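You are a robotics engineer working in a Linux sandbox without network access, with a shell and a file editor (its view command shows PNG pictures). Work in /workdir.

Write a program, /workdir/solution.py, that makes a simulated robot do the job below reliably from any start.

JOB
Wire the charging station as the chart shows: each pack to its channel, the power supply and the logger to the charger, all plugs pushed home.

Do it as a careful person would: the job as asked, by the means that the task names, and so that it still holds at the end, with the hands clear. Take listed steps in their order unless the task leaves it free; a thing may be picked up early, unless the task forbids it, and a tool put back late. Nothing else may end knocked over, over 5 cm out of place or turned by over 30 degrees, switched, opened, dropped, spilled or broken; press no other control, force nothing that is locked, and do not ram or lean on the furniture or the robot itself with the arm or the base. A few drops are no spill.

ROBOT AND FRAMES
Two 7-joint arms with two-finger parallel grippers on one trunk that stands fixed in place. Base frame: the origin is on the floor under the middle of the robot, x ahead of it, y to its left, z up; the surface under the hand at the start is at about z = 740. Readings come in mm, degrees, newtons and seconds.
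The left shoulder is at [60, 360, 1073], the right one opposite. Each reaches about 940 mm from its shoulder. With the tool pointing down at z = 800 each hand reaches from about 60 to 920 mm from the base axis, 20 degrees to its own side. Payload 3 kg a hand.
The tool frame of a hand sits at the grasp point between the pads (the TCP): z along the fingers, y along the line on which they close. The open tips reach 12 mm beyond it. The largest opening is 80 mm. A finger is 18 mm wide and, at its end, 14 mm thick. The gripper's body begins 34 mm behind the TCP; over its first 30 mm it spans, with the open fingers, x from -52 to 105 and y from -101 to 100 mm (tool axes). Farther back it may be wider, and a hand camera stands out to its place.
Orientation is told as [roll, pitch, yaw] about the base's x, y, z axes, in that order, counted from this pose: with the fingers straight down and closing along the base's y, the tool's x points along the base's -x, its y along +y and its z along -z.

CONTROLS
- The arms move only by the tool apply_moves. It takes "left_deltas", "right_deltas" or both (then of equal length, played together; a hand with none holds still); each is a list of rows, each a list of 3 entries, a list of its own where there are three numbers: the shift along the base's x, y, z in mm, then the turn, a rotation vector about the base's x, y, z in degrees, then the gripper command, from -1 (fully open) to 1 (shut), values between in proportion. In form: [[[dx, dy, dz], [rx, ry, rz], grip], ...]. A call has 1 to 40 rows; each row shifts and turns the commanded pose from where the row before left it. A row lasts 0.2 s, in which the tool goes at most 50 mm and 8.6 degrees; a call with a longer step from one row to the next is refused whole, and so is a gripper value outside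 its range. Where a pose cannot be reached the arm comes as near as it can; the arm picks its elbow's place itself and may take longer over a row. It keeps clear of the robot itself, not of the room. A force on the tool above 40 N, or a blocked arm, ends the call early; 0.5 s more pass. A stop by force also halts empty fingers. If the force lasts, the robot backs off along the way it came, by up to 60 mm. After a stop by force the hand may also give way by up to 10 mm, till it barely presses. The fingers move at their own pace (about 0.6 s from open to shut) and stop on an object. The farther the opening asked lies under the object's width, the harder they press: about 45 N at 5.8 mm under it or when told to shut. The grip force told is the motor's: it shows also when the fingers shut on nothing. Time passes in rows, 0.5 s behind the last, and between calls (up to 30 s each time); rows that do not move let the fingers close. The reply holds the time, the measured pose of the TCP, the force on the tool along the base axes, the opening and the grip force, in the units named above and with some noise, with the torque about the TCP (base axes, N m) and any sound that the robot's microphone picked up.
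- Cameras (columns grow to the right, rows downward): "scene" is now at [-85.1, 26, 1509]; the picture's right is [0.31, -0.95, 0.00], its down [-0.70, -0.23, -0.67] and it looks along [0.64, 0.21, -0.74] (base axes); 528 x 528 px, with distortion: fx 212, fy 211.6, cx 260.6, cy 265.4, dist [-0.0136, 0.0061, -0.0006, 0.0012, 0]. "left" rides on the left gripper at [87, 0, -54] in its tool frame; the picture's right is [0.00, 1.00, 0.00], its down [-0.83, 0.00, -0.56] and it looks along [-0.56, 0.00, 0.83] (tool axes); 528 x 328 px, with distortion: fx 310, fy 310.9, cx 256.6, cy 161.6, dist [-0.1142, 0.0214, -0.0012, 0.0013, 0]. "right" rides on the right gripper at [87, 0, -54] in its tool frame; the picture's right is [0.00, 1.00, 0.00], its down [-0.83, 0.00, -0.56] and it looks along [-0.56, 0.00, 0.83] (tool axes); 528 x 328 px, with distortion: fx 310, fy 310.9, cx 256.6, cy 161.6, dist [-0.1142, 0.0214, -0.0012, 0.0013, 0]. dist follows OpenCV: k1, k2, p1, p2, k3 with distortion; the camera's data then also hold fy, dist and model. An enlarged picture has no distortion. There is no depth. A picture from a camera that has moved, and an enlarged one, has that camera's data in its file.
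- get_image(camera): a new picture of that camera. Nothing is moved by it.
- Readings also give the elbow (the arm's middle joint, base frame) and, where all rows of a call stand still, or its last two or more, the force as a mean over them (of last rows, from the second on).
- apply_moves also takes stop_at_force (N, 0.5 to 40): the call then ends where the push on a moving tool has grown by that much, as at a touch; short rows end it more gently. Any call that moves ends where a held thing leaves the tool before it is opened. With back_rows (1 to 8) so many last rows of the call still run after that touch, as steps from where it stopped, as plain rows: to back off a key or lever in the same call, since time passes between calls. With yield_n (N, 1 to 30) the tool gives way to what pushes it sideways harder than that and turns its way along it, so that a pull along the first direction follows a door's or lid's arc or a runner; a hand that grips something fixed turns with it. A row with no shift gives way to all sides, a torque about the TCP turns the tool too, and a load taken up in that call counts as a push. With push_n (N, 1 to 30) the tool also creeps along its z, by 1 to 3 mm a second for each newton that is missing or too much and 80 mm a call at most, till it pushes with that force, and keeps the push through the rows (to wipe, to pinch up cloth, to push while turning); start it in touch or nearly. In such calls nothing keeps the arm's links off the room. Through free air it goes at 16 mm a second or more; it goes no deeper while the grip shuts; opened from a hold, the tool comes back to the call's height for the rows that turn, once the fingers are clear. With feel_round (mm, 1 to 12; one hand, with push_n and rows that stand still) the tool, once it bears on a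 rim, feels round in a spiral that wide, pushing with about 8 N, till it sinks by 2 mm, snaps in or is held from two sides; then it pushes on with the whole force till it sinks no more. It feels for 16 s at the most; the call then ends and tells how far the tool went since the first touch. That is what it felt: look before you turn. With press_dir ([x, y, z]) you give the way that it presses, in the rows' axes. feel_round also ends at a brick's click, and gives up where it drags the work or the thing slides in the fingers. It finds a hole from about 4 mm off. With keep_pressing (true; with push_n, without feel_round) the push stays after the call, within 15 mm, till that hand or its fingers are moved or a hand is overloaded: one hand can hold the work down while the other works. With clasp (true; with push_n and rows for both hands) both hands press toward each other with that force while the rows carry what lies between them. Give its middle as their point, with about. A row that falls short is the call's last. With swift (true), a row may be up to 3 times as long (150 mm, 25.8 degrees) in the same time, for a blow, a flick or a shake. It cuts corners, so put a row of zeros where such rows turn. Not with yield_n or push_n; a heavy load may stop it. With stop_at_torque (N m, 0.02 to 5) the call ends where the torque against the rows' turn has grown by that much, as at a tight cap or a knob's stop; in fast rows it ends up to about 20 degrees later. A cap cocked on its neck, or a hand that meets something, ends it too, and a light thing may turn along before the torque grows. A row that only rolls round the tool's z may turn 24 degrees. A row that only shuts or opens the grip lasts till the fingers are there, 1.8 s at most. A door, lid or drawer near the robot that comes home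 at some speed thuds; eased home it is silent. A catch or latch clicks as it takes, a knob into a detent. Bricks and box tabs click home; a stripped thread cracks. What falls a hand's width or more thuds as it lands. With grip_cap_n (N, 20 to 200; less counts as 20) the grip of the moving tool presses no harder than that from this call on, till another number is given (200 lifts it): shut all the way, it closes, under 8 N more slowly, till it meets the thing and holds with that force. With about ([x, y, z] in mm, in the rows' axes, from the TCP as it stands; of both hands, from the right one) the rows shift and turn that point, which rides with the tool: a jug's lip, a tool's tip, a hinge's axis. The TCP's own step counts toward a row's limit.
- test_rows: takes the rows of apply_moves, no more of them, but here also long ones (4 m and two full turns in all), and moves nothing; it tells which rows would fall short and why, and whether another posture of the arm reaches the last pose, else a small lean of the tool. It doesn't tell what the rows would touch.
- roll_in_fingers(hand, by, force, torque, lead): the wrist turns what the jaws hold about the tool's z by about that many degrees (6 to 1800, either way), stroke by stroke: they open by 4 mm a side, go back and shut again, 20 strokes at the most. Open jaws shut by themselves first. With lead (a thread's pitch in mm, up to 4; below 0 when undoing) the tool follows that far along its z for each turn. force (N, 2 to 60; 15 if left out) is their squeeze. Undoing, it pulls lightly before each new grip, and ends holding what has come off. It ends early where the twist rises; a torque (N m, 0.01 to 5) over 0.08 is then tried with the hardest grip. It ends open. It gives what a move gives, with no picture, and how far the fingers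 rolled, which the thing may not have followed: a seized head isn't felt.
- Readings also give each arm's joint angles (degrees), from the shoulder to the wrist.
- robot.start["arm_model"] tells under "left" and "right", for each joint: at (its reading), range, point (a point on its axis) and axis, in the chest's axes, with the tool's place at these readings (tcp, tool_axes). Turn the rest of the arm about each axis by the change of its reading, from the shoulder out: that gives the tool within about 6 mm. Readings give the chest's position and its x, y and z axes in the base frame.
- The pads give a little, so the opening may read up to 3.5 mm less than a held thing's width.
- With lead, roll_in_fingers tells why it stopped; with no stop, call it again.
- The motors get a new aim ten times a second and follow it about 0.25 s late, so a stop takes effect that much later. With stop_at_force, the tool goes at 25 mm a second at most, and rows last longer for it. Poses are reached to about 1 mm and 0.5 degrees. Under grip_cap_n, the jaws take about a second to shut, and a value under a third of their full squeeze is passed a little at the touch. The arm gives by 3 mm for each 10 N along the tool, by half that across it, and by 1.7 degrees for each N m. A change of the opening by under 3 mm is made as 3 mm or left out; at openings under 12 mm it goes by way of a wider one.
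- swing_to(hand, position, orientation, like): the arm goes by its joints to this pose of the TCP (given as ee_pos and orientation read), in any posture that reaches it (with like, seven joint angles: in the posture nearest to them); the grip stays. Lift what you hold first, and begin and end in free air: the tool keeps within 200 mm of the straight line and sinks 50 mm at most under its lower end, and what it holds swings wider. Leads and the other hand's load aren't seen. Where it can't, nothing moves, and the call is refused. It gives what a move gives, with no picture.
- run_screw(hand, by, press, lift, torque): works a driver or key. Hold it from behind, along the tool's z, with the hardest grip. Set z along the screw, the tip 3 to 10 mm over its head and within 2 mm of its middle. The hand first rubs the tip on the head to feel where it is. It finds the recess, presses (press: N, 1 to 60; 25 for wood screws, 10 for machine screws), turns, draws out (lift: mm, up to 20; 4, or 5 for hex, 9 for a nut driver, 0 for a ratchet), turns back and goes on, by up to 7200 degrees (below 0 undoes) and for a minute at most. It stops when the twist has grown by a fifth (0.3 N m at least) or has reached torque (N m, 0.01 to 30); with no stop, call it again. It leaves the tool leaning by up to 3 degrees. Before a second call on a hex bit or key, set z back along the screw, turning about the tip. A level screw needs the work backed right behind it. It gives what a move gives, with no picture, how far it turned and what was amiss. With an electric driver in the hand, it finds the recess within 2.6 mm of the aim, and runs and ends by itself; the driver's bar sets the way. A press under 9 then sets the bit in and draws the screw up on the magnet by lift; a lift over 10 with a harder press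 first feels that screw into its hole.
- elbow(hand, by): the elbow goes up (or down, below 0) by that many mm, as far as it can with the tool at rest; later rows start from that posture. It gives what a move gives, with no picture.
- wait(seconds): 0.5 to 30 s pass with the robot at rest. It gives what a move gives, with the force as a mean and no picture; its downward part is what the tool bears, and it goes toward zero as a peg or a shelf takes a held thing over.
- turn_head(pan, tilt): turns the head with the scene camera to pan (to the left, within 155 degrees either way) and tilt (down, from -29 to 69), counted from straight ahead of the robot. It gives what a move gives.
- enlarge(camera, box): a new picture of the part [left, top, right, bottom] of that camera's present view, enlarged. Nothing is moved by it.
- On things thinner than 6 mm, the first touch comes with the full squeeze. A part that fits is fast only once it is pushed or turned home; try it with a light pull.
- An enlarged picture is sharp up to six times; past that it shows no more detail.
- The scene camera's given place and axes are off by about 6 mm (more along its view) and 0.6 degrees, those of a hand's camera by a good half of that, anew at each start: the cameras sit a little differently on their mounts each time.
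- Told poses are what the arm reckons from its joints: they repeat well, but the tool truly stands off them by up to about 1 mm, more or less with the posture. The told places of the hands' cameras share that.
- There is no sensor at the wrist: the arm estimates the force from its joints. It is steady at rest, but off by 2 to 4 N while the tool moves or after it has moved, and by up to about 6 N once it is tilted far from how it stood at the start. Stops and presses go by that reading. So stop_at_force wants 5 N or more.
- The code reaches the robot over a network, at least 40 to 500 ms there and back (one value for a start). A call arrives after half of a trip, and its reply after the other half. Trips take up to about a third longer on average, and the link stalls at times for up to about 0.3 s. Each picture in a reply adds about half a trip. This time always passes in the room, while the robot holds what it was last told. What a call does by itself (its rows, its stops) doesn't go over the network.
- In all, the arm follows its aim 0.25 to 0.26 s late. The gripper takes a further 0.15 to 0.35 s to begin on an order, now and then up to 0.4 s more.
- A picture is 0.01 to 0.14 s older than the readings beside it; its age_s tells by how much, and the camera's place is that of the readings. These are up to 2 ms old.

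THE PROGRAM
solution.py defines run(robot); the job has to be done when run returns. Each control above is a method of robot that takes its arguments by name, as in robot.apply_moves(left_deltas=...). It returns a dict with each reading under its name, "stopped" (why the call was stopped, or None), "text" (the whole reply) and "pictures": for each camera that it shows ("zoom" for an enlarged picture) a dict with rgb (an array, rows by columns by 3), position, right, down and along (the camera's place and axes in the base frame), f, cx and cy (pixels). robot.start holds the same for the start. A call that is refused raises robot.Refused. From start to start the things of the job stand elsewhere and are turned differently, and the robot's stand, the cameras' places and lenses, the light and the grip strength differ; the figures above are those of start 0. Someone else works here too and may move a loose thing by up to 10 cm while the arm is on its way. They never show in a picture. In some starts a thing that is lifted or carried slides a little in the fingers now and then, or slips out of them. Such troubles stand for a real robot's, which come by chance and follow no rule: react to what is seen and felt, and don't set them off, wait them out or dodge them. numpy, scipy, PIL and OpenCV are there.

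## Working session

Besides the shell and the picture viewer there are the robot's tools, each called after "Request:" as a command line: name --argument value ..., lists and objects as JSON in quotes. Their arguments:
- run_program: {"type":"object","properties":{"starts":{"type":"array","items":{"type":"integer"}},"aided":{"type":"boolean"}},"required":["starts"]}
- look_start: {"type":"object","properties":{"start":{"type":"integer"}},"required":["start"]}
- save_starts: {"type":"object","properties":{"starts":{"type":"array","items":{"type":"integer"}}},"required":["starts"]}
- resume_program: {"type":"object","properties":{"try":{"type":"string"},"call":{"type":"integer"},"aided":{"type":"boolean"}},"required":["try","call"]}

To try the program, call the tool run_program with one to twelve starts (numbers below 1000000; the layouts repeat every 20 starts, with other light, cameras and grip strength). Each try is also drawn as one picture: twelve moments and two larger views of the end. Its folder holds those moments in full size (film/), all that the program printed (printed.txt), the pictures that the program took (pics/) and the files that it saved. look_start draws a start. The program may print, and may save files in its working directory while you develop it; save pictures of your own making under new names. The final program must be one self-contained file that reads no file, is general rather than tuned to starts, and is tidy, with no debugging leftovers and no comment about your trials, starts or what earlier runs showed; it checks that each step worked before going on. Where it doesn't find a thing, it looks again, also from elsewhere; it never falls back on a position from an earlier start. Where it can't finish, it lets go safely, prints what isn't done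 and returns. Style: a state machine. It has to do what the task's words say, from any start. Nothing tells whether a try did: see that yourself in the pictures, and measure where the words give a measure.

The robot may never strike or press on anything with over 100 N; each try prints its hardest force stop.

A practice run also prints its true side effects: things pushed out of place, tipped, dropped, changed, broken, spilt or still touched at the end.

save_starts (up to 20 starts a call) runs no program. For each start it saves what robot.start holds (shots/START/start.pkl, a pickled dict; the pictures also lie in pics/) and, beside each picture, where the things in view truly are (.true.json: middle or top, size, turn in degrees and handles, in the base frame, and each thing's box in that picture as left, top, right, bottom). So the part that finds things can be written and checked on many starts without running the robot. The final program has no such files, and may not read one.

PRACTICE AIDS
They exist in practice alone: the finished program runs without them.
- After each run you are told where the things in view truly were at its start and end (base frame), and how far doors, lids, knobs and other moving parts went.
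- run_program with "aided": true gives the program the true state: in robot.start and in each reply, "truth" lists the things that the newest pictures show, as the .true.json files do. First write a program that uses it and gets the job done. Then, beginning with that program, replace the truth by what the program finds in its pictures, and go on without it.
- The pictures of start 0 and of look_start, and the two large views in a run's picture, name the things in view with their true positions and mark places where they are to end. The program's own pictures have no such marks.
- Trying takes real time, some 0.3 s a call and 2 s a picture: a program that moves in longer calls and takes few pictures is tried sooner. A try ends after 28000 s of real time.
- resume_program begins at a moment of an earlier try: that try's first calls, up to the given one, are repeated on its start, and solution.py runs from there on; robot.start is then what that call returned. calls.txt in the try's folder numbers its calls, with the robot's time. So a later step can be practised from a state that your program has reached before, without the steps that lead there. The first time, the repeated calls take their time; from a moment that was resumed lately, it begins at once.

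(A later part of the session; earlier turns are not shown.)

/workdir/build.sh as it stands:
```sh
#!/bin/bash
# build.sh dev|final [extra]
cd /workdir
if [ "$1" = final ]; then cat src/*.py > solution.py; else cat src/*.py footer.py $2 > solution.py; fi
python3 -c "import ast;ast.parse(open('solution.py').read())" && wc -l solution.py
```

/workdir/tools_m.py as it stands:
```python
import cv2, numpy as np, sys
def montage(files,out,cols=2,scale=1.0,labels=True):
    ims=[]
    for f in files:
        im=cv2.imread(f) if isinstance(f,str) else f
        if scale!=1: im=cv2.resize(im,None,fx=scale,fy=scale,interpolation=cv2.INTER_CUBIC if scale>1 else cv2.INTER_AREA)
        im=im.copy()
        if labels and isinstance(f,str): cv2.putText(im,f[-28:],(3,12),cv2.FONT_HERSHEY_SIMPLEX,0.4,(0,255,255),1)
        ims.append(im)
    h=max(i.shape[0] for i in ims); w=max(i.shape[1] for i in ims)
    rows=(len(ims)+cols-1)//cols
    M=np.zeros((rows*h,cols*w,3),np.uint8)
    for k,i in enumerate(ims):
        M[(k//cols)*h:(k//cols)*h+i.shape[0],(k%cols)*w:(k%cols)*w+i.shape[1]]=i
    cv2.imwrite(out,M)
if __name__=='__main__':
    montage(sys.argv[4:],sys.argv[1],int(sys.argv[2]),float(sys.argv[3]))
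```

View /workdir/runs/034_start187/film.png

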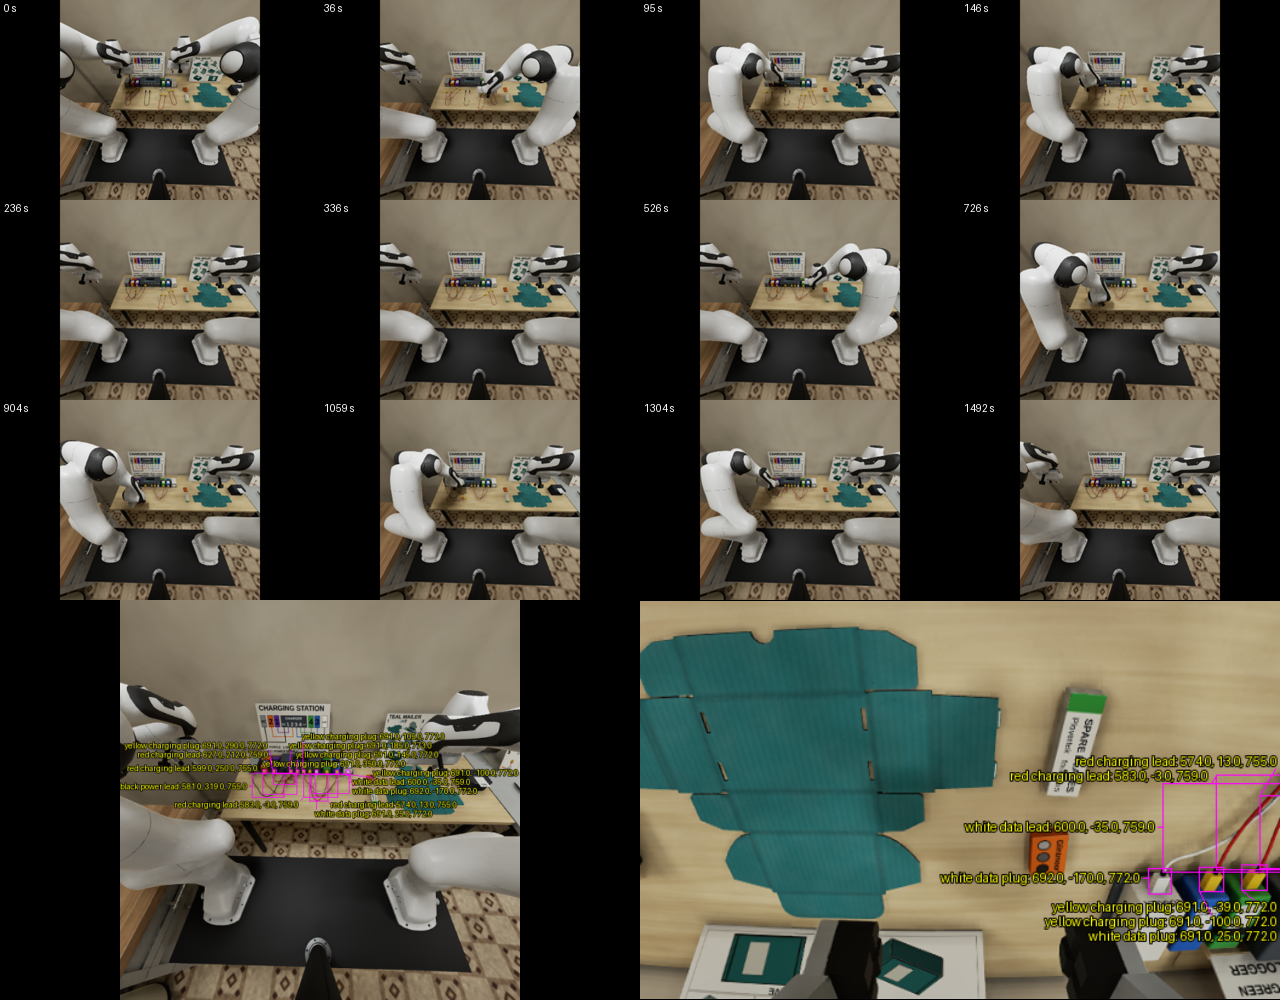

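```bash
cd /workdir && cp solution.py old/sol_034.py && cp -r src old/src_v8 && for s in 124 125 128 131 132 134 136 137 139 141 169 187; do echo "== $s: $(grep -c RESEAT runs/034_start$s/log.txt 2>/dev/null) reseat"; grep -E '^[A-Z_]+: ' runs/034_start$s/printed.txt; done; python3 show.py 034_187 | cut -c1-200 | head -120
```

```text
== 124: 0 reseat
== 125: 0 reseat
== 128: 0 reseat
== 131: 0 reseat
== 132: 0 reseat
== 134: 1 reseat
== 136: 1 reseat
== 137: 0 reseat
== 139: 1 reseat
== 141: 0 reseat
== 169: 0 reseat
== 187: 1 reseat
c49 0a y PLUG_IN>4 l 0.3 |ok
c65 0b y PLUG_IN>2 l 2.7 SLIDE (pitch -2 z 10) |ok
c83 1a y PLUG_IN>1 l 0.0 |ok
c99 5a b PLUG_IN>0 l 3.1 ENTRY |ok
c118 5b b PLUG_IN>3 l 1.9 |ok
c134 1b y PLUG_IN>5 l 3.8 ENTRY (pitch 6 z 10) |TAKE: something is in the way of the yellow plug
c148 2a y PLUG_IN>7 l 2.6 |feel |ok
c165 4a w PLUG_IN>8 l 0.8 |ok
c181 4b w PLUG_IN>11 r 0.0 SLIDE |ok
c199 2b y PULL>9 r 10.3
c214 2b y PLUG_IN>9 r 4.0 |GAUGE: the right hand did not get there
c229 2b y PLUG_IN>9 r 3.6 |ok
c245 3b y PLUG_IN>6 l 3.2 ENTRY |ok
c264 3a y PLUG_IN>10 r 9.5 SLIDE ENTRY |ok
c285 1b y PULL>5 l 14.2 ENTRY |PINCH: something is in the way of the yellow plug
c297 1b y PULL>5 l 16.8 ENTRY
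c314 1b y PULL>5 l 17.8
c328 0b y UNPLUG>2 l 0.0 |POP@c333 |laydown
c341 (REPAIRED) 1b y PULL>2 l 9.9
c356 (unseen 1b) 1b y PULL>2 l 14.2
c371 1b y PULL>2 r 17.4 |PINCH: the fingers did not get a clean hold of the yellow lead
c382 1b y PULL>2 r 12.8
c396 1b y PLUG_IN>2 l 5.3 |APPROACH: the yellow plug is not where it was
c405 1b y PLUG_IN>2 l 8.4 |APPROACH: the yellow plug is not where it was
c413 0b y PULL>5 l 12.5
c427 0a y UNPLUG>4 l 0.0 |POP@c432 |laydown
c440 1b y DRAG>2 l 14.8 SLIDE |APPROACH: the yellow plug is not where it was
c449 1b y PULL>2 l 15.0 |PINCH: the fingers did not get a clean hold of the yellow lead
c460 1b y PULL>2 l 13.9
c474 0a y PLUG_IN>2 l 0.0 |ok
c490 0b y PLUG_IN>5 l 2.6 (pitch -6 z 11) |feel |MISS[-6.6  1.4  1.6] |feel |ok
c513 1b y PLUG_IN>4 l 1.1 (pitch 24 z 12) |feel |MISS[-6.3  1.   1.4] |feel |ok
c608 - b SECURE>0 l 0 |POP@c614 |ok
c707 - y SECURE>1 l 0 |All twelve plugs are home.
```

```bash
cd /workdir && for s in 134 136 139 187; do echo "== $s"; grep -n -B8 -A14 RESEAT runs/034_start$s/log.txt | cut -c1-170; done
```

```text
== 134
454-    -> - black SECURE goal 3 left cost 0
455-APPROACH @c320
456-   c321 t622.7 l n3 [-19.4  99.9  76.1] y0 p-14.9 w 25.2 F [0.0, -1.2, -0.4] J 0 26 2 132 -11 7 12   
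457-PRESS @c321
458-   c322 t623.9 l n3 [-18.5  99.5  56.8] y0 p-14.9 w 25.2 F [-0.6, -2.3, 0.8] J 1 30 1 131 -11 5 13   
459-   c323 t626.3 l n9 [-19.4 100.3  37.3] y0 p-15.3 w 25.2 F [1.4, -2.1, 1.3] J 2 32 -0 130 -12 2 14 {'stop_at_force': 6}  
460-   c324 t627.8 l n2 [-19.3 100.1  37.4] y0 p-15.3 w 10.9 F [1.9, -2.8, 1.3] J 2 32 -0 130 -12 2 14   
461-   c325 t631.0 l n26 [-16.8 100.2  36. ] y-0 p-14.5 w 10.9 F [-2.4, -2.6, 0.6] J 3 33 -0 129 -12 4 14 {'stop_at_force': 26} stopped in row 13 (left hand): the force o
462:RESEAT @c325
463-   c326 t634.1 l n12 [-38.3 100.6  37.7] y-0 p-15.2 w 10.9 F [0.9, 0.1, 0.8] J 3 31 -1 134 -12 0 14   ['heard: pop']
464-GAUGE @c326
465-   c327 t636.3 l n8 [-125.8   99.8   61.9] y-0 p-0.1 w 10.9 F [1.5, 0.3, -0.4] J -4 18 7 143 -6 18 9   
466-    gauge black exp [ 9.1  0.  -8.6] 15.0 got [10.3  0.3 -8.9] 13.1 q 19.5
467-INSERT @c328
468-   c329 t639.6 l n10 [-34.4 100.1  38.2] y-0 p-12.9 w 10.9 F [-1.4, -1.1, -1.7] J 1 31 1 132 -11 4 13   
469-   c330 t644.6 l n28 [-16.1 100.   36.3] y0 p-12.7 w 10.9 F [-1.9, 1.9, -2.7] J 2 33 0 128 -10 7 13 {'stop_at_force': 24} stopped in row 22 (left hand): the force on 
470-    push black 3 left OK dev [ 4.   0.3 -2. ]
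471-RELEASE @c330
472-   c331 t646.1 l n2 [-16.1  98.8  38.3] y0 p-13.3 w 19.9 F [0.2, 0.2, 0.5] J 2 32 1 129 -10 6 13   
473-   c332 t647.3 l n3 [-20.2  99.3  76. ] y0 p-13.3 w 19.9 F [1.2, -1.3, 0.5] J 0 26 2 131 -10 9 12   
474-SURVEY @c332
475-   c333 t649.7 l n9 [-20.2  99.  199.2] y0 p-0.1 w 50.0 F [0.0, -0.9, -0.6] J -4 14 8 122 -3 45 6   
476-   c334 t652.1 l n9 [-188.8  345.8  290.9] y-0 p0.2 w 50.0 F [-0.3, -1.6, -0.5] J -20 -14 -8 140 -2 54 -26   
== 136
423-    -> - yellow SECURE goal 10 right cost 0
424-APPROACH @c313
425-   c314 t673.3 r n4 [ -19.7 -224.8   75.7] y0 p-15.1 w 35.2 F [0.0, -0.2, -0.6] J 28 44 -7 97 -3 25 26   
426-PRESS @c314
427-   c315 t674.5 r n3 [ -20.1 -224.8   56.8] y0 p-15.1 w 35.2 F [-0.4, 0.1, -0.2] J 28 46 -7 96 -2 23 26   
428-   c316 t676.9 r n9 [ -20.2 -225.1   37.5] y-0 p-14.7 w 35.2 F [-0.1, -0.2, 0.6] J 28 49 -7 95 -2 22 26 {'stop_at_force': 6}  
429-   c317 t678.4 r n2 [ -20.2 -225.2   37.5] y-0 p-14.7 w 16.2 F [-0.5, -0.7, 0.6] J 28 49 -7 95 -2 22 26   
430-   c318 t681.3 r n26 [ -18.6 -224.7   37.6] y-0 p-14.2 w 16.2 F [-1.2, -0.7, 0.3] J 28 49 -7 94 -2 24 26 {'stop_at_force': 26} stopped in row 11 (right hand): the for
431:RESEAT @c318
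432-   c319 t684.5 r n13 [ -39.5 -225.1   37.7] y-0 p-14.7 w 16.2 F [0.5, 1.0, 0.3] J 29 47 -7 100 -3 20 27   ['heard: pop']
433-GAUGE @c319
434-   c320 t686.0 r n5 [ -55.2 -225.    62.3] y0 p-14.8 w 16.2 F [0.8, 0.0, -0.9] J 30 42 -8 105 -3 20 27   
435-    gauge yellow exp [ 9.1  0.  -8.6] 15.0 got [ 8.8 -0.  -8.2] 15.0 q 68.7
436-INSERT @c321
437-   c322 t687.9 r n5 [ -32.3 -224.9   37. ] y0 p-15.4 w 16.2 F [-0.9, -0.1, -0.2] J 28 48 -7 99 -3 20 27   
438-   c323 t692.3 r n27 [ -18.3 -224.8   37.7] y-0 p-14.4 w 16.2 F [-2.4, 0.2, -1.4] J 28 49 -6 94 -2 23 26 {'stop_at_force': 24} stopped in row 19 (right hand): the for
439-    push yellow 10 right OK dev [1.3 0.2 0.1]
440-RELEASE @c323
441-   c324 t693.6 r n2 [ -17.7 -224.7   38.1] y-0 p-14.9 w 25.3 F [-0.6, 0.5, -1.1] J 28 49 -7 95 -2 23 26   
442-   c325 t694.8 r n3 [ -22.2 -225.1   76.1] y-0 p-14.9 w 25.3 F [-1.2, 1.0, -0.4] J 28 44 -7 98 -3 25 26   
443-SURVEY @c325
444-   c326 t697.2 r n9 [ -22.2 -224.8  199.7] y0 p-0.2 w 50.2 F [-0.3, 1.1, -0.8] J 23 37 -2 84 1 59 21   
445-   c327 t700.1 r n12 [-310.5 -544.8  291.1] y-0 p-0.0 w 50.2 F [0.2, 1.1, -1.1] J 6 -27 -14 151 -8 55 -3   
== 139
477-    -> - black SECURE goal 0 left cost 0
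478-APPROACH @c333
479-   c334 t635.1 l n4 [-19.  294.9  76.2] y0 p-14.9 w 30.2 F [1.4, -0.1, 0.3] J -9 32 3 121 -1 12 -5   
480-PRESS @c334
481-   c335 t636.3 l n3 [-19.1 294.7  56.7] y0 p-14.9 w 30.2 F [0.3, 1.0, 1.2] J -9 35 3 120 -1 10 -5   
482-   c336 t638.6 l n9 [-18.7 294.9  38.5] y0 p-14.9 w 30.2 F [1.6, 0.4, 1.5] J -9 37 3 119 -1 9 -5 {'stop_at_force': 6}  
483-   c337 t640.0 l n2 [-18.8 295.3  38.6] y0 p-14.9 w 11.0 F [1.0, 2.0, 1.6] J -9 37 3 119 -1 9 -5   
484-   c338 t643.0 l n25 [-16.7 295.3  37.4] y0 p-14.3 w 11.0 F [0.6, 1.8, 1.0] J -8 38 2 118 -2 10 -5 {'stop_at_force': 26} stopped in row 12 (left hand): the force on t
485:RESEAT @c338
486-   c339 t646.2 l n13 [-38.1 294.6  38.5] y-0 p-14.9 w 11.0 F [2.9, 1.4, 0.0] J -10 35 4 123 -1 7 -6   ['heard: pop']
487-GAUGE @c339
488-   c340 t648.6 l n9 [-125.9  240.5   61.8] y0 p-0.0 w 11.0 F [1.4, 0.5, -1.0] J -2 23 2 134 -2 23 1   
489-    gauge black exp [ 9.1  0.  -8.6] 15.0 got [ 9.2 -0.1 -9.5] 14.5 q 15.9
490-INSERT @c341
491-   c342 t651.8 l n11 [-34.  294.6  38.8] y-0 p-14.6 w 11.0 F [0.9, -0.2, 0.7] J -10 36 4 122 -1 8 -6   
492-   c343 t656.7 l n28 [-16.6 295.5  37.7] y-0 p-14.0 w 11.0 F [-2.9, 1.6, -0.5] J -10 38 4 118 -1 10 -6 {'stop_at_force': 24} stopped in row 21 (left hand): the force 
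493-    push black 0 left OK dev [ 2.7  0.4 -1.2]
494-RELEASE @c343
495-   c344 t657.8 l n2 [-16.2 295.4  39. ] y0 p-14.4 w 20.0 F [0.3, 1.2, 0.5] J -9 37 3 118 -1 10 -6   
496-   c345 t659.0 l n3 [-20.2 295.8  75.7] y0 p-14.4 w 20.0 F [0.7, 0.4, 0.3] J -10 32 4 121 -1 13 -6   
497-SURVEY @c345
498-   c346 t661.4 l n9 [-20.3 296.  200.2] y0 p-0.3 w 49.9 F [1.8, 0.7, -0.7] J -8 21 2 110 -1 48 -4   
499-   c347 t663.8 l n9 [-239.9  444.7  289.8] y-0 p0.1 w 49.9 F [0.9, 0.1, 0.2] J -19 -14 -8 140 -2 54 -26   
== 187
862-    -> - black SECURE goal 0 left cost 0
863-APPROACH @c608
864-   c609 t1312.8 l n4 [-19.1 295.3  75.5] y0 p-14.9 w 30.0 F [-2.3, 0.6, -0.5] J -15 32 8 121 -10 12 1   ['stops so far: 1, the hardest at 40 N']
865-PRESS @c609
866-   c610 t1314.0 l n3 [-19.3 295.3  57.8] y-0 p-15.1 w 30.0 F [-1.3, 0.0, 1.5] J -14 35 7 120 -11 10 1   ['stops so far: 1, the hardest at 40 N']
867-   c611 t1316.3 l n9 [-18.9 295.2  37.8] y-0 p-15.1 w 30.0 F [-0.4, -0.8, 0.8] J -13 38 6 119 -11 9 2 {'stop_at_force': 6}  ['stops so far: 1, the hardest at 40 N']
868-   c612 t1317.9 l n2 [-18.9 295.1  38. ] y-0 p-15.1 w 10.9 F [-0.3, -1.2, 0.8] J -13 38 6 119 -11 9 2   ['stops so far: 1, the hardest at 40 N']
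869-   c613 t1321.1 l n25 [-16.8 295.1  36.6] y-0 p-14.6 w 10.9 F [0.2, -0.7, 0.6] J -13 38 6 118 -11 10 2 {'stop_at_force': 26} stopped in row 13 (left hand): the force 
870:RESEAT @c613
871-   c614 t1324.0 l n12 [-38.8 294.7  38.1] y-0 p-15.1 w 10.9 F [-0.4, 0.6, 0.6] J -13 36 6 123 -11 6 2   ['heard: pop', 'stops so far: 1, the hardest at 40 N']
872-GAUGE @c614
873-   c615 t1326.4 l n9 [-125.1  240.7   61.3] y0 p0.1 w 10.9 F [-0.7, -0.4, -0.4] J -10 24 8 133 -8 23 6   ['stops so far: 1, the hardest at 40 N']
874-    gauge black exp [ 9.1  0.  -8.6] 15.0 got [ 9.4  0.2 -8.5] 11.2 q 21.7
875-INSERT @c616
876-   c617 t1329.6 l n11 [-33.9 294.2  38.6] y-0 p-11.4 w 10.9 F [-2.2, 0.9, 0.1] J -13 36 6 120 -10 13 0   ['stops so far: 1, the hardest at 40 N']
877-   c618 t1334.8 l n29 [-15.8 295.3  37. ] y-0 p-10.6 w 10.9 F [-1.9, -1.0, -3.5] J -13 38 7 116 -9 16 0 {'stop_at_force': 24} stopped in row 23 (left hand): the force
878-    push black 0 left OK dev [ 3.2  0.5 -1.5]
879-RELEASE @c618
880-   c619 t1336.1 l n2 [-15.3 295.3  39. ] y-0 p-11.1 w 19.9 F [-1.0, -0.8, -1.2] J -13 38 7 116 -9 15 0   ['stops so far: 1, the hardest at 40 N']
881-   c620 t1337.3 l n3 [-19.8 296.1  75.6] y-0 p-11.1 w 19.9 F [-0.3, -0.6, 0.2] J -14 32 8 119 -8 18 -0   ['stops so far: 1, the hardest at 40 N']
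882-SURVEY @c620
883-   c621 t1339.7 l n9 [-19.6 295.3 199.9] y-0 p-0.1 w 49.9 F [-1.7, -0.6, -1.8] J -15 22 10 110 -4 49 -3   ['stops so far: 1, the hardest at 40 N']
884-   c622 t1342.2 l n9 [-240.   444.6  289.5] y0 p-0.0 w 49.9 F [0.0, 0.2, -0.4] J -27 -14 -1 140 -0 53 -27   ['stops so far: 1, the hardest at 40 N']
```

```bash
cd /workdir && python3 show.py 034_169 | cut -c1-200; python3 show.py 034_125 | cut -c1-200
```

```text
c49 1a y PLUG_IN>2 l 2.6 |ok
c65 1b y PLUG_IN>4 l 2.6 |ok
c81 0a y PLUG_IN>5 l 0.0 |ok
c97 0b y PLUG_IN>1 l 2.2 |ok
c113 5a b PLUG_IN>0 l 4.8 SLIDE ENTRY |ok
c134 3a y PLUG_IN>7 l 0.3 |ok
c150 3b y PLUG_IN>9 r 0.0 |ok
c166 2b y PLUG_IN>6 l 0.0 |ok
c182 2a y PLUG_IN>10 r 2.2 |feel |ok
c199 4b w PULL>11 l 8.7
c213 4b w PLUG_IN>11 r 1.3 |ok
c229 4a w PLUG_IN>8 l 5.4 SLIDE ENTRY |ok
c250 5b b PULL>3 l 23.8 |APPROACH: the cord of the black plug is not where it was
c256 5b b PULL>3 l 28.1 ENTRY |APPROACH: the cord of the black plug is not where it was
c262 5b b PULL>3 l 25.9 |PINCH: something is in the way of the black plug
c271 5b b PULL>3 l 26.9 |PINCH: something is in the way of the black plug
c280 0a y UNPLUG>5 l 0.0 |POP@c285 |laydown
c293 5b b DRAG>3 l 15.6 SLIDE (pitch -15 z 18)
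c305 5b b PULL>3 l 19.0 |PINCH: the fingers did not get a clean hold of the black lead
c316 5b b DRAG>3 l 17.5 SLIDE (pitch -18 z 15)
c328 0a y PULL>5 l 7.6
c341 5b b DRAG>3 l 16.9 SLIDE
c354 1b y UNPLUG>4 l 0.0 |POP@c359 |laydown
c367 5b b PULL>3 l 10.0
c380 (REPAIRED) 5b b PULL>3 l 10.6
c394 5b b PLUG_IN>3 l 0.0 |ok
c410 1b y PLUG_IN>5 l 6.4 SLIDE ENTRY (pitch 10 z 10) |ok
c431 0a y PLUG_IN>4 l 4.5 ENTRY (pitch 16 z 8) |feel |MISS[-2.   0.3  2.5] |ok
c540 - b SECURE>0 l 0 |All twelve plugs are home.
c49 4a w PLUG_IN>11 r 0.0 |ok
c65 4b w PLUG_IN>8 l 1.7 SLIDE |ok
c83 2b y PLUG_IN>2 l 0.6 |ok
c100 2a y PLUG_IN>4 l 2.5 SLIDE |ok
c119 3b y PLUG_IN>5 l 0.0 |ok
c135 3a y PLUG_IN>1 l 0.0 |ok
c151 5a b PLUG_IN>0 l 0.0 |ok
c167 5b b PLUG_IN>3 l 0.0 |ok
c183 0b y PULL>7 l 8.4
c197 0a y PLUG_IN>9 l 2.6 |feel |ok
c214 0b y PLUG_IN>7 l 0.0 |ok
c230 1a y PLUG_IN>6 r 2.3 (pitch -4 z 10) |feel |MISS[ 2.  -0.6  5.5] |ok
c253 1b y PULL>10 r 16.4 ENTRY |PINCH: the fingers did not get a clean hold of the yellow lead
c267 1b y PULL>10 r 14.0
c281 1b y PULL>10 r 12.2 |PINCH: the fingers did not get a clean hold of the yellow lead
c292 1b y PULL>10 r 12.7
c306 4a w UNPLUG>11 l 0.0 |POP@c311 |laydown
c319 1b y PLUG_IN>10 r 2.9 SLIDE (pitch -2 z 10) |feel |MISS[-0.1 -0.3  6.9] |ok
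c344 4a w PLUG_IN>11 r 1.1 (pitch -2 z 10) |ok
c441 - b SECURE>0 l 0 |All twelve plugs are home.
```

```bash
cd /workdir && ./build.sh final && cat src/a_geometry.py src/b_station.py
```

```text
2116 solution.py
"""Wire the charging station as its chart shows.

All planning is done in the station's frame: the origin lies on the table under
the middle of the row of sockets, x runs into the sockets, y to the left, z up.
Lengths are in mm, angles in degrees.
"""
import copy
import enum
import functools
import itertools

import cv2
import numpy as np
from scipy import ndimage
from scipy.optimize import least_squares
from scipy.spatial.transform import Rotation

# --------------------------------------------------------------------------
# Shapes of the equipment
# --------------------------------------------------------------------------
TABLE_Z = 740.0
SOCKET_Z = 32.0
SOCKET_Y = np.array([295, 225, 165, 100, 60, 20, -20, -60, -100, -165, -225, -295.0])
SOCKET_KIND = ['black', 'yellow', 'yellow', 'black', 'yellow', 'yellow',
               'yellow', 'yellow', 'white', 'yellow', 'yellow', 'white']
SOCKET_NAMES = ['the power supply', 'the outer left pack', 'the inner left pack', 'DC IN', 'channel 1', 'channel 2',
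                'channel 3', 'channel 4', 'LOG', 'the inner right pack', 'the outer right pack', 'the logger']
SUPPLY, DC_IN, LOG, LOGGER = 0, 3, 8, 11
PACKS = (1, 2, 9, 10)
CHANNELS = (4, 5, 6, 7)
PACK_HUES = {'orange': 22, 'green': 125, 'blue': 215, 'purple': 272}
HOLE = {'yellow': (15.0, 7.9), 'white': (13.4, 5.7), 'black': (6.6, 6.6)}
# Blocks of the station: front x, middle y, half width, top z.
STATION_BLOCKS = ([(-6, 0, 331, 8), (0, 0, 124, 76)]
                  + [(0, SOCKET_Y[k], 22, 55) for k in PACKS]
                  + [(0, SOCKET_Y[k], 27, 64) for k in (SUPPLY, LOGGER)])
TABLE_FRONT, TABLE_LEFT = -335.0, 398.0
# Along a plug from its middle: rear of the body, shoulder, tip; then its width.
PLUG_SIZE = {'yellow': (-17.0, 9.0, 17.0, 17.0), 'white': (-17.5, 8.5, 17.5, 17.0), 'black': (-18.0, 8.0, 18.0, 12.0)}
LEAST_OUTLINE = {'yellow': 25, 'white': 15, 'black': 5}
PLUG_HEIGHT, RELIEF = 12.0, 7.0
CORD_COLOUR = {'yellow': 'red', 'white': 'white', 'black': 'black'}
CORD_RADIUS, CORD_LENGTH = 2.0, 403.0
CHART_CORNERS = ((180, 330, 100), (180, -330, 330))

# A hand's frame sits at its grasp point: x ahead, y along the closing line, z up the fingers.
PAD_CORNER = (-9.0, 9.1, -9.45)
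FINGER_TIP, FINGER = 12.0, 14.0    # reach beyond the grasp point, thickness
SHOULDER = {'left': np.array([60, 360, 1073.0]), 'right': np.array([60, -360, 1073.0])}
PARKING = {'left': (460, 570, 1030), 'right': (440, -420, 1030)}
LOW_ELBOW = 1370.0  # in the base frame: an elbow that sags further brings the joints near their limits
HEAD_MOUNT_SPREAD, HAND_MOUNT_SPREAD = (6, 0.6), (3, 0.35)    # how far a camera sits off its told place and axes
TILT = 15.0
CARRY_Z, HOVER_Z = 62.0, 76.0
SLACK_X = -55.0    # along this line the cords of seated plugs stay slack, even if they are caught
CLEAR_Z = 200.0    # a cord that clings to a finger has slipped off at this height
SWEEP_Z = 13.3     # fingertips at this height pass over a plug that lies flat
MOST_TRIES = 40    # on one loose plug
PATIENCE = 4       # tries on a loose plug before a seated one is taken out to make room
MOST_PRESSES = 3   # tries on a seated plug
MOST_RESEATS = 2   # times that a plug which gives way to a press is plugged in afresh


# --------------------------------------------------------------------------
# Geometry
# --------------------------------------------------------------------------
def turn(yaw=0.0, pitch=0.0, roll=0.0):
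    """Rotation by roll about x, then pitch about y, then yaw about z."""
    a, b, c = np.radians([yaw, pitch, roll])
    ca, sa, cb, sb, cc, sc = np.cos(a), np.sin(a), np.cos(b), np.sin(b), np.cos(c), np.sin(c)
    return np.array([[ca * cb, ca * sb * sc - sa * cc, ca * sb * cc + sa * sc],
                     [sa * cb, sa * sb * sc + ca * cc, sa * sb * cc - ca * sc],
                     [-sb, cb * sc, cb * cc]])


def wrap(angle):
    return (angle + 180) % 360 - 180


def norm(v):
    return np.linalg.norm(v, axis=-1)


def grid(*axes):
    return np.array(list(itertools.product(*axes)), float)


def ramp(x, zero, one):
    return np.clip((x - zero) / (one - zero), 0, 1)


def crossings(first, second):
    """For each step of one path: 1 or -1 where it crosses another path, by the side that it comes from."""
    def cross(u, v):
        return u[..., 0] * v[..., 1] - u[..., 1] * v[..., 0]

    a, b = np.diff(first, axis=0)[:, None], np.diff(second, axis=0)
    offset, area = second[:-1] - first[:-1, None], cross(a, b) + 1e-12
    s, t = cross(offset, b) / area, cross(offset, a) / area
    return (np.sign(area) * ((s >= 0) & (s < 1) & (t >= 0) & (t < 1))).sum(1)


class Pose:
    """Place and axes of one frame in another."""

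    def __init__(self, pos, axes):
        self.pos, self.axes = np.array(pos, float), axes

    def __call__(self, points):
        return np.asarray(points, float) @ self.axes.T + self.pos

    def __matmul__(self, other):
        return Pose(self(other.pos), self.axes @ other.axes)

    def inverse(self):
        return Pose(-self.pos @ self.axes, self.axes.T)

    def shifted(self, shift):
        return Pose(self.pos + shift, self.axes)

    @property
    def yaw(self):
        return np.degrees(np.arctan2(self.axes[1, 0], self.axes[0, 0]))

    @property
    def pitch(self):
        return -np.degrees(np.arcsin(np.clip(self.axes[2, 0], -1, 1)))


BASE = Pose([0, 0, 0], np.eye(3))


def small_pose(x):
    return Pose(x[:3], Rotation.from_rotvec(np.radians(x[3:6])).as_matrix())


def level_pose(x):
    return Pose(x[:3], turn(x[3]))


def socket_place(k):
    return np.array([0.0, SOCKET_Y[k], SOCKET_Z])


def seated_pose(k):
    return Pose(socket_place(k) - [PLUG_SIZE[SOCKET_KIND[k]][1], 0, 0], np.eye(3))


def sample(image, uv):
    """Values of an image at pixel places; 0 outside it."""
    uv = np.asarray(uv)
    return ndimage.map_coordinates(image, [uv[..., 1], uv[..., 0]], order=1, cval=0.0)


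class View:
    """A picture with the pose and lens of its camera."""

    def __init__(self, picture):
        self.rgb = picture['rgb']
        u, _, vt = np.linalg.svd(np.array([picture[k] for k in ('right', 'down', 'along')], float).T)
        self.camera = Pose(picture['position'], u @ vt)
        self.f = np.array([picture['f'], picture.get('fy', picture['f'])], float)
        self.centre = np.array([picture['cx'], picture['cy']], float)
        self.dist = picture.get('dist', [0.0] * 5)

    def seen_from(self, frame, mount=None):
        """The same view told in another frame, with a correction of the camera's mount."""
        view = copy.copy(self)
        view.camera = frame.inverse() @ (self.camera @ mount if mount else self.camera)
        return view

    def project(self, points):
        c = (np.asarray(points, float) - self.camera.pos) @ self.camera.axes
        depth = np.maximum(c[..., 2], 1e-3)
        x, y = np.clip(c[..., 0] / depth, -3, 3), np.clip(c[..., 1] / depth, -3, 3)
        k1, k2, p1, p2, k3 = self.dist
        r = x * x + y * y
        gain = 1 + r * (k1 + r * (k2 + r * k3))
        return self.centre + self.f * np.stack([x * gain + 2 * p1 * x * y + p2 * (r + 2 * x * x),
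                                                y * gain + p1 * (r + 2 * y * y) + 2 * p2 * x * y], -1)

    def margin(self, points):
        """Pixels from the picture's border, below 0 outside it."""
        uv = self.project(points)
        return np.minimum(uv, np.array(self.rgb.shape[1::-1]) - 1 - uv).min(-1)

    def colours(self, points):
        uv = self.project(points).astype(np.float32)
        return cv2.remap(self.rgb, uv[..., 0], uv[..., 1], cv2.INTER_CUBIC).astype(np.float32)

    def box(self, points):
        uv = self.project(points)
        size = self.rgb.shape[1::-1]
        return [int(x) for x in (*np.clip(uv.min(0), 0, size), *np.clip(uv.max(0) + 1, 0, size))]

    def box_round(self, point, radius):
        half = radius * self.f[0] / ((point - self.camera.pos) @ self.camera.axes[:, 2])
        uv, size = self.project(point), self.rgb.shape[1::-1]
        return [int(x) for x in (*np.clip(uv - half, 0, size), *np.clip(uv + half, 0, size))]


def plane_points(origin, across, down, across_range, down_range, step):
    a, b = np.meshgrid(np.arange(*across_range, step), np.arange(*down_range, step))
    return np.asarray(origin, float) + a[..., None] * np.array(across) + b[..., None] * np.array(down)


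def sub_pixel(profile, i):
    a, b, c = profile[i - 1:i + 2]
    return i + 0.5 * (a - c) / min(a - 2 * b + c, -1e-9)


# --------------------------------------------------------------------------
# Seeing the station and its chart
# --------------------------------------------------------------------------
def pack_colours(rgb):
    """How much each pixel has of each pack colour."""
    hsv = cv2.cvtColor((np.asarray(rgb, np.float32) + 4) / 259, cv2.COLOR_RGB2HSV)
    strong = ramp(hsv[..., 1], 0.3, 0.55)
    return [strong * ramp(abs(wrap(hsv[..., 0] - hue)), *((19, 11) if name == 'orange' else (36, 22)))
            for name, hue in PACK_HUES.items()]


def pack_scores(view, places):
    """Match of each pack's front with each colour, for station places (x, y, yaw)."""
    face = grid([0], [-16, 0, 16], [-14, 13])
    spots = np.vstack([face, grid([0], [-15, 15], [0]), grid([0], [-4, 0, 4], [0]), grid([-8], [-14, 0, 14], [-31])])
    weights = np.r_[[1 / 8] * 8, [-0.4 / 3] * 6]
    local = spots + np.array([socket_place(k) for k in PACKS])[:, None]
    cos, sin = (f(np.radians(places[:, 2]))[:, None, None] for f in (np.cos, np.sin))
    uv = view.project(np.stack([places[:, 0, None, None] + cos * local[..., 0] - sin * local[..., 1],
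                                places[:, 1, None, None] + sin * local[..., 0] + cos * local[..., 1],
                                TABLE_Z + local[..., 2] + 0 * cos], -1))
    return np.stack([sample(colour, uv) @ weights for colour in pack_colours(view.rgb)], -1)


def search_station(view, places, steps):
    """Best of the given station places, refined; with the score of each pack and colour."""
    for step in (*steps, None):
        scores = np.concatenate([pack_scores(view, part) for part in np.array_split(places, len(places) // 8000 + 1)])
        total = np.max([scores[:, range(4), order].sum(1) for order in itertools.permutations(range(4))], 0)
        best = total.argmax()
        if step is None:
            x, y, yaw = places[best]
            return level_pose([x, y, TABLE_Z, yaw]), scores[best]
        places = places[best] + grid(*[np.arange(-4, 5)] * 3) * step


def find_socket(view, k, reach):
    """Pixel place of a socket's middle, sought within reach of where it should be."""
    width, height = HOLE[SOCKET_KIND[k]]
    place = socket_place(k)
    blur = max(0.35, 0.9 * norm(place - view.camera.pos) / view.f[0])
    step = blur / 2.5
    half = np.array([width, height]) / 2 + 0.3 + 3 * blur
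    n = (half / step).astype(int)
    a, b = np.meshgrid(*(np.arange(-m, m + 1) * step for m in n))
    outside = np.hypot(a, b) - width / 2 if width == height else np.maximum(abs(a) - width / 2, abs(b) - height / 2)
    rim, hole = (np.exp(-((outside - at) / blur) ** 2) for at in (blur - 0.05, -blur - 0.35))
    points = plane_points(place, [0, 1, 0], [0, 0, 1], *((-h - reach, h + reach) for h in half), step)
    if view.margin(points[::len(points) - 1, ::points.shape[1] - 1]).min() < 0:
        return None
    match = cv2.matchTemplate(np.log(view.colours(points).max(2) + 8) + np.log(view.colours(points).min(2) + 8),
                              (rim / rim.sum() - hole / hole.sum()).astype(np.float32), cv2.TM_CCORR)
    j, i = np.unravel_index(match.argmax(), match.shape)
    if match[j, i] < 0.7 or not (0 < i < match.shape[1] - 1 and 0 < j < match.shape[0] - 1):
        return None
    return view.project(points[n[1], n[0]] + step * np.array([0, sub_pixel(match[j], i), sub_pixel(match[:, i], j)]))


def find_pad(view, side, opening):
    """The rear outer corner of a finger's pad: its point in the hand's frame and its pixel, or None."""
    corner = np.array([PAD_CORNER[0], side * (opening / 2 + PAD_CORNER[1]), PAD_CORNER[2]])
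    points = plane_points(corner, [0, side, 0], [0, 0, -1], (-20, 17), (-23, 19), 0.1)
    grey = cv2.GaussianBlur(np.maximum(view.colours(points), 0).max(2), (0, 0), 2)
    pattern = np.zeros((100, 70), np.float32)
    pattern[:80, :50], pattern[:80, 50:], pattern[80:, :50] = -1 / 4000, 0.5 / 1600, 0.5 / 1000
    match = cv2.matchTemplate(np.log(grey + 5), pattern, cv2.TM_CCORR)
    j, i = np.add(np.unravel_index(match.argmax(), match.shape), (80, 50))
    edges = (np.diff(grey[j - 80:j - 20, i - 15:i + 15].mean(0)), np.diff(grey[j - 15:j + 15, i - 50:i - 10].mean(1)))
    if match.max() < 0.7 or any(edge.argmax() in (0, len(edge) - 1) for edge in edges):
        return None
    across, down = (0.1 * (sub_pixel(edge, edge.argmax()) - 14.5) for edge in edges)
    return corner, view.project(points[j, i] + [0, side * across, -down])


def agreeing_pads(pads):
    """The most sightings of pad corners whose pixels are spaced as the corners are; None under four different ones."""
    for count in range(len(pads), 3, -1):
        for chosen in itertools.combinations(pads, count):
            y, uv = np.array([point[1] for _, _, point, _ in chosen]), np.array([uv for *_, uv in chosen])
            if (np.diff(np.sort(y)) > 5).sum() >= 3:
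                slope, offset = np.polyfit(y, uv, 1)
                if abs(uv - offset - np.outer(y, slope)).max() < 1.5:
                    return chosen
    return None


def fit_station(views, frame, spread, pads=()):
    """Fit the station's frame and the camera's mount to the sockets (and finger pads) in view.

    spread: how far the mount may be off (mm, degrees). pads: (view, hand pose, point, pixel).
    Returns the frame, the mount and the sightings (view, socket, pixel) that agree with them.
    """
    def misses(x, sightings):
        station, mount = level_pose(x[6:]), small_pose(x)
        marks = [(view.seen_from(station, mount), socket_place(k), uv) for view, k, uv in sightings]
        marks += [(view.seen_from(hand, mount), point, uv) for view, hand, point, uv in pads]
        return np.array([(view.project(point) - uv) * norm(point - view.camera.pos) / view.f
                         for view, point, uv in marks]).reshape(-1, 2)

    def residuals(x, sightings):
        return np.r_[misses(x, sightings).ravel() / noise, x[:3] / spread[0], x[3:6] / spread[1], (x[8] - TABLE_Z) / 3]

    noise = 0.07 * spread[0]
    x = least_squares(residuals, np.r_[np.zeros(6), frame.pos, frame.yaw], args=([],)).x
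    for reach in (8, 3):
        sightings = [(view, k, find_socket(view.seen_from(level_pose(x[6:]), small_pose(x)), k, reach))
                     for view in views for k in range(len(SOCKET_Y))]
        sightings = [s for s in sightings if s[2] is not None]
        x = least_squares(residuals, x, loss='soft_l1', args=(sightings,)).x
        x = least_squares(residuals, x, loss='cauchy', args=(sightings,)).x
    agree = [s for s, miss in zip(sightings, norm(misses(x, sightings))) if miss < 5 * noise]
    return level_pose(x[6:]), small_pose(x), agree


def read_packs(views):
    """The colour of each pack, or None unless all four are clear and different."""
    fronts = np.array([socket_place(k) + grid([0], range(-12, 13, 4), (-16, -12, 10, 14)) for k in PACKS])
    shares = np.max([np.mean(pack_colours(view.colours(fronts)), -1) for view in views], 0)
    colours = [list(PACK_HUES)[n] for n in shares.argmax(0)]
    return colours if shares.max(0).min() > 0.5 and len(set(colours)) == len(PACKS) else None


def read_chart(view):
    """Pack colours in the order of the channels that their drawn wires run to, or None."""
    (x, left, low), (_, right, high) = CHART_CORNERS
    rgb = view.colours(plane_points([x, left, high], [0, -1, 0], [0, 0, -1], (0, left - right), (0, high - low), 1.0))
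    rgb = np.maximum(rgb, 0)
    paper = np.median(rgb[rgb.min(2) > np.percentile(rgb.min(2), 75)], 0)
    rgb = np.minimum(rgb / paper, 1.3) * 190
    legs = {}
    for name, colour in zip(PACK_HUES, pack_colours(rgb)):
        mask = ((colour > 0.2) & (rgb.max(2) - rgb.min(2) > 35)).astype(np.uint8)
        parts, count = ndimage.label(cv2.dilate(mask, np.ones((7, 11), np.uint8)))
        if count == 0:
            return None
        drawing = (parts == 1 + np.argmax(ndimage.sum(mask, parts, range(1, count + 1)))) & (mask > 0)
        heights = drawing.sum(0)
        columns = np.nonzero(heights > 14)[0]
        if len(columns) < 10:
            return None
        far = columns[abs(columns - np.median(columns)) > 35]
        if len(far) == 0 or np.ptp(far) > 14:
            return None
        legs[name] = np.median(far)
    gaps = np.diff(sorted(legs.values()))
    return sorted(legs, key=legs.get) if gaps.min() > 0.6 * gaps.max() else None
```

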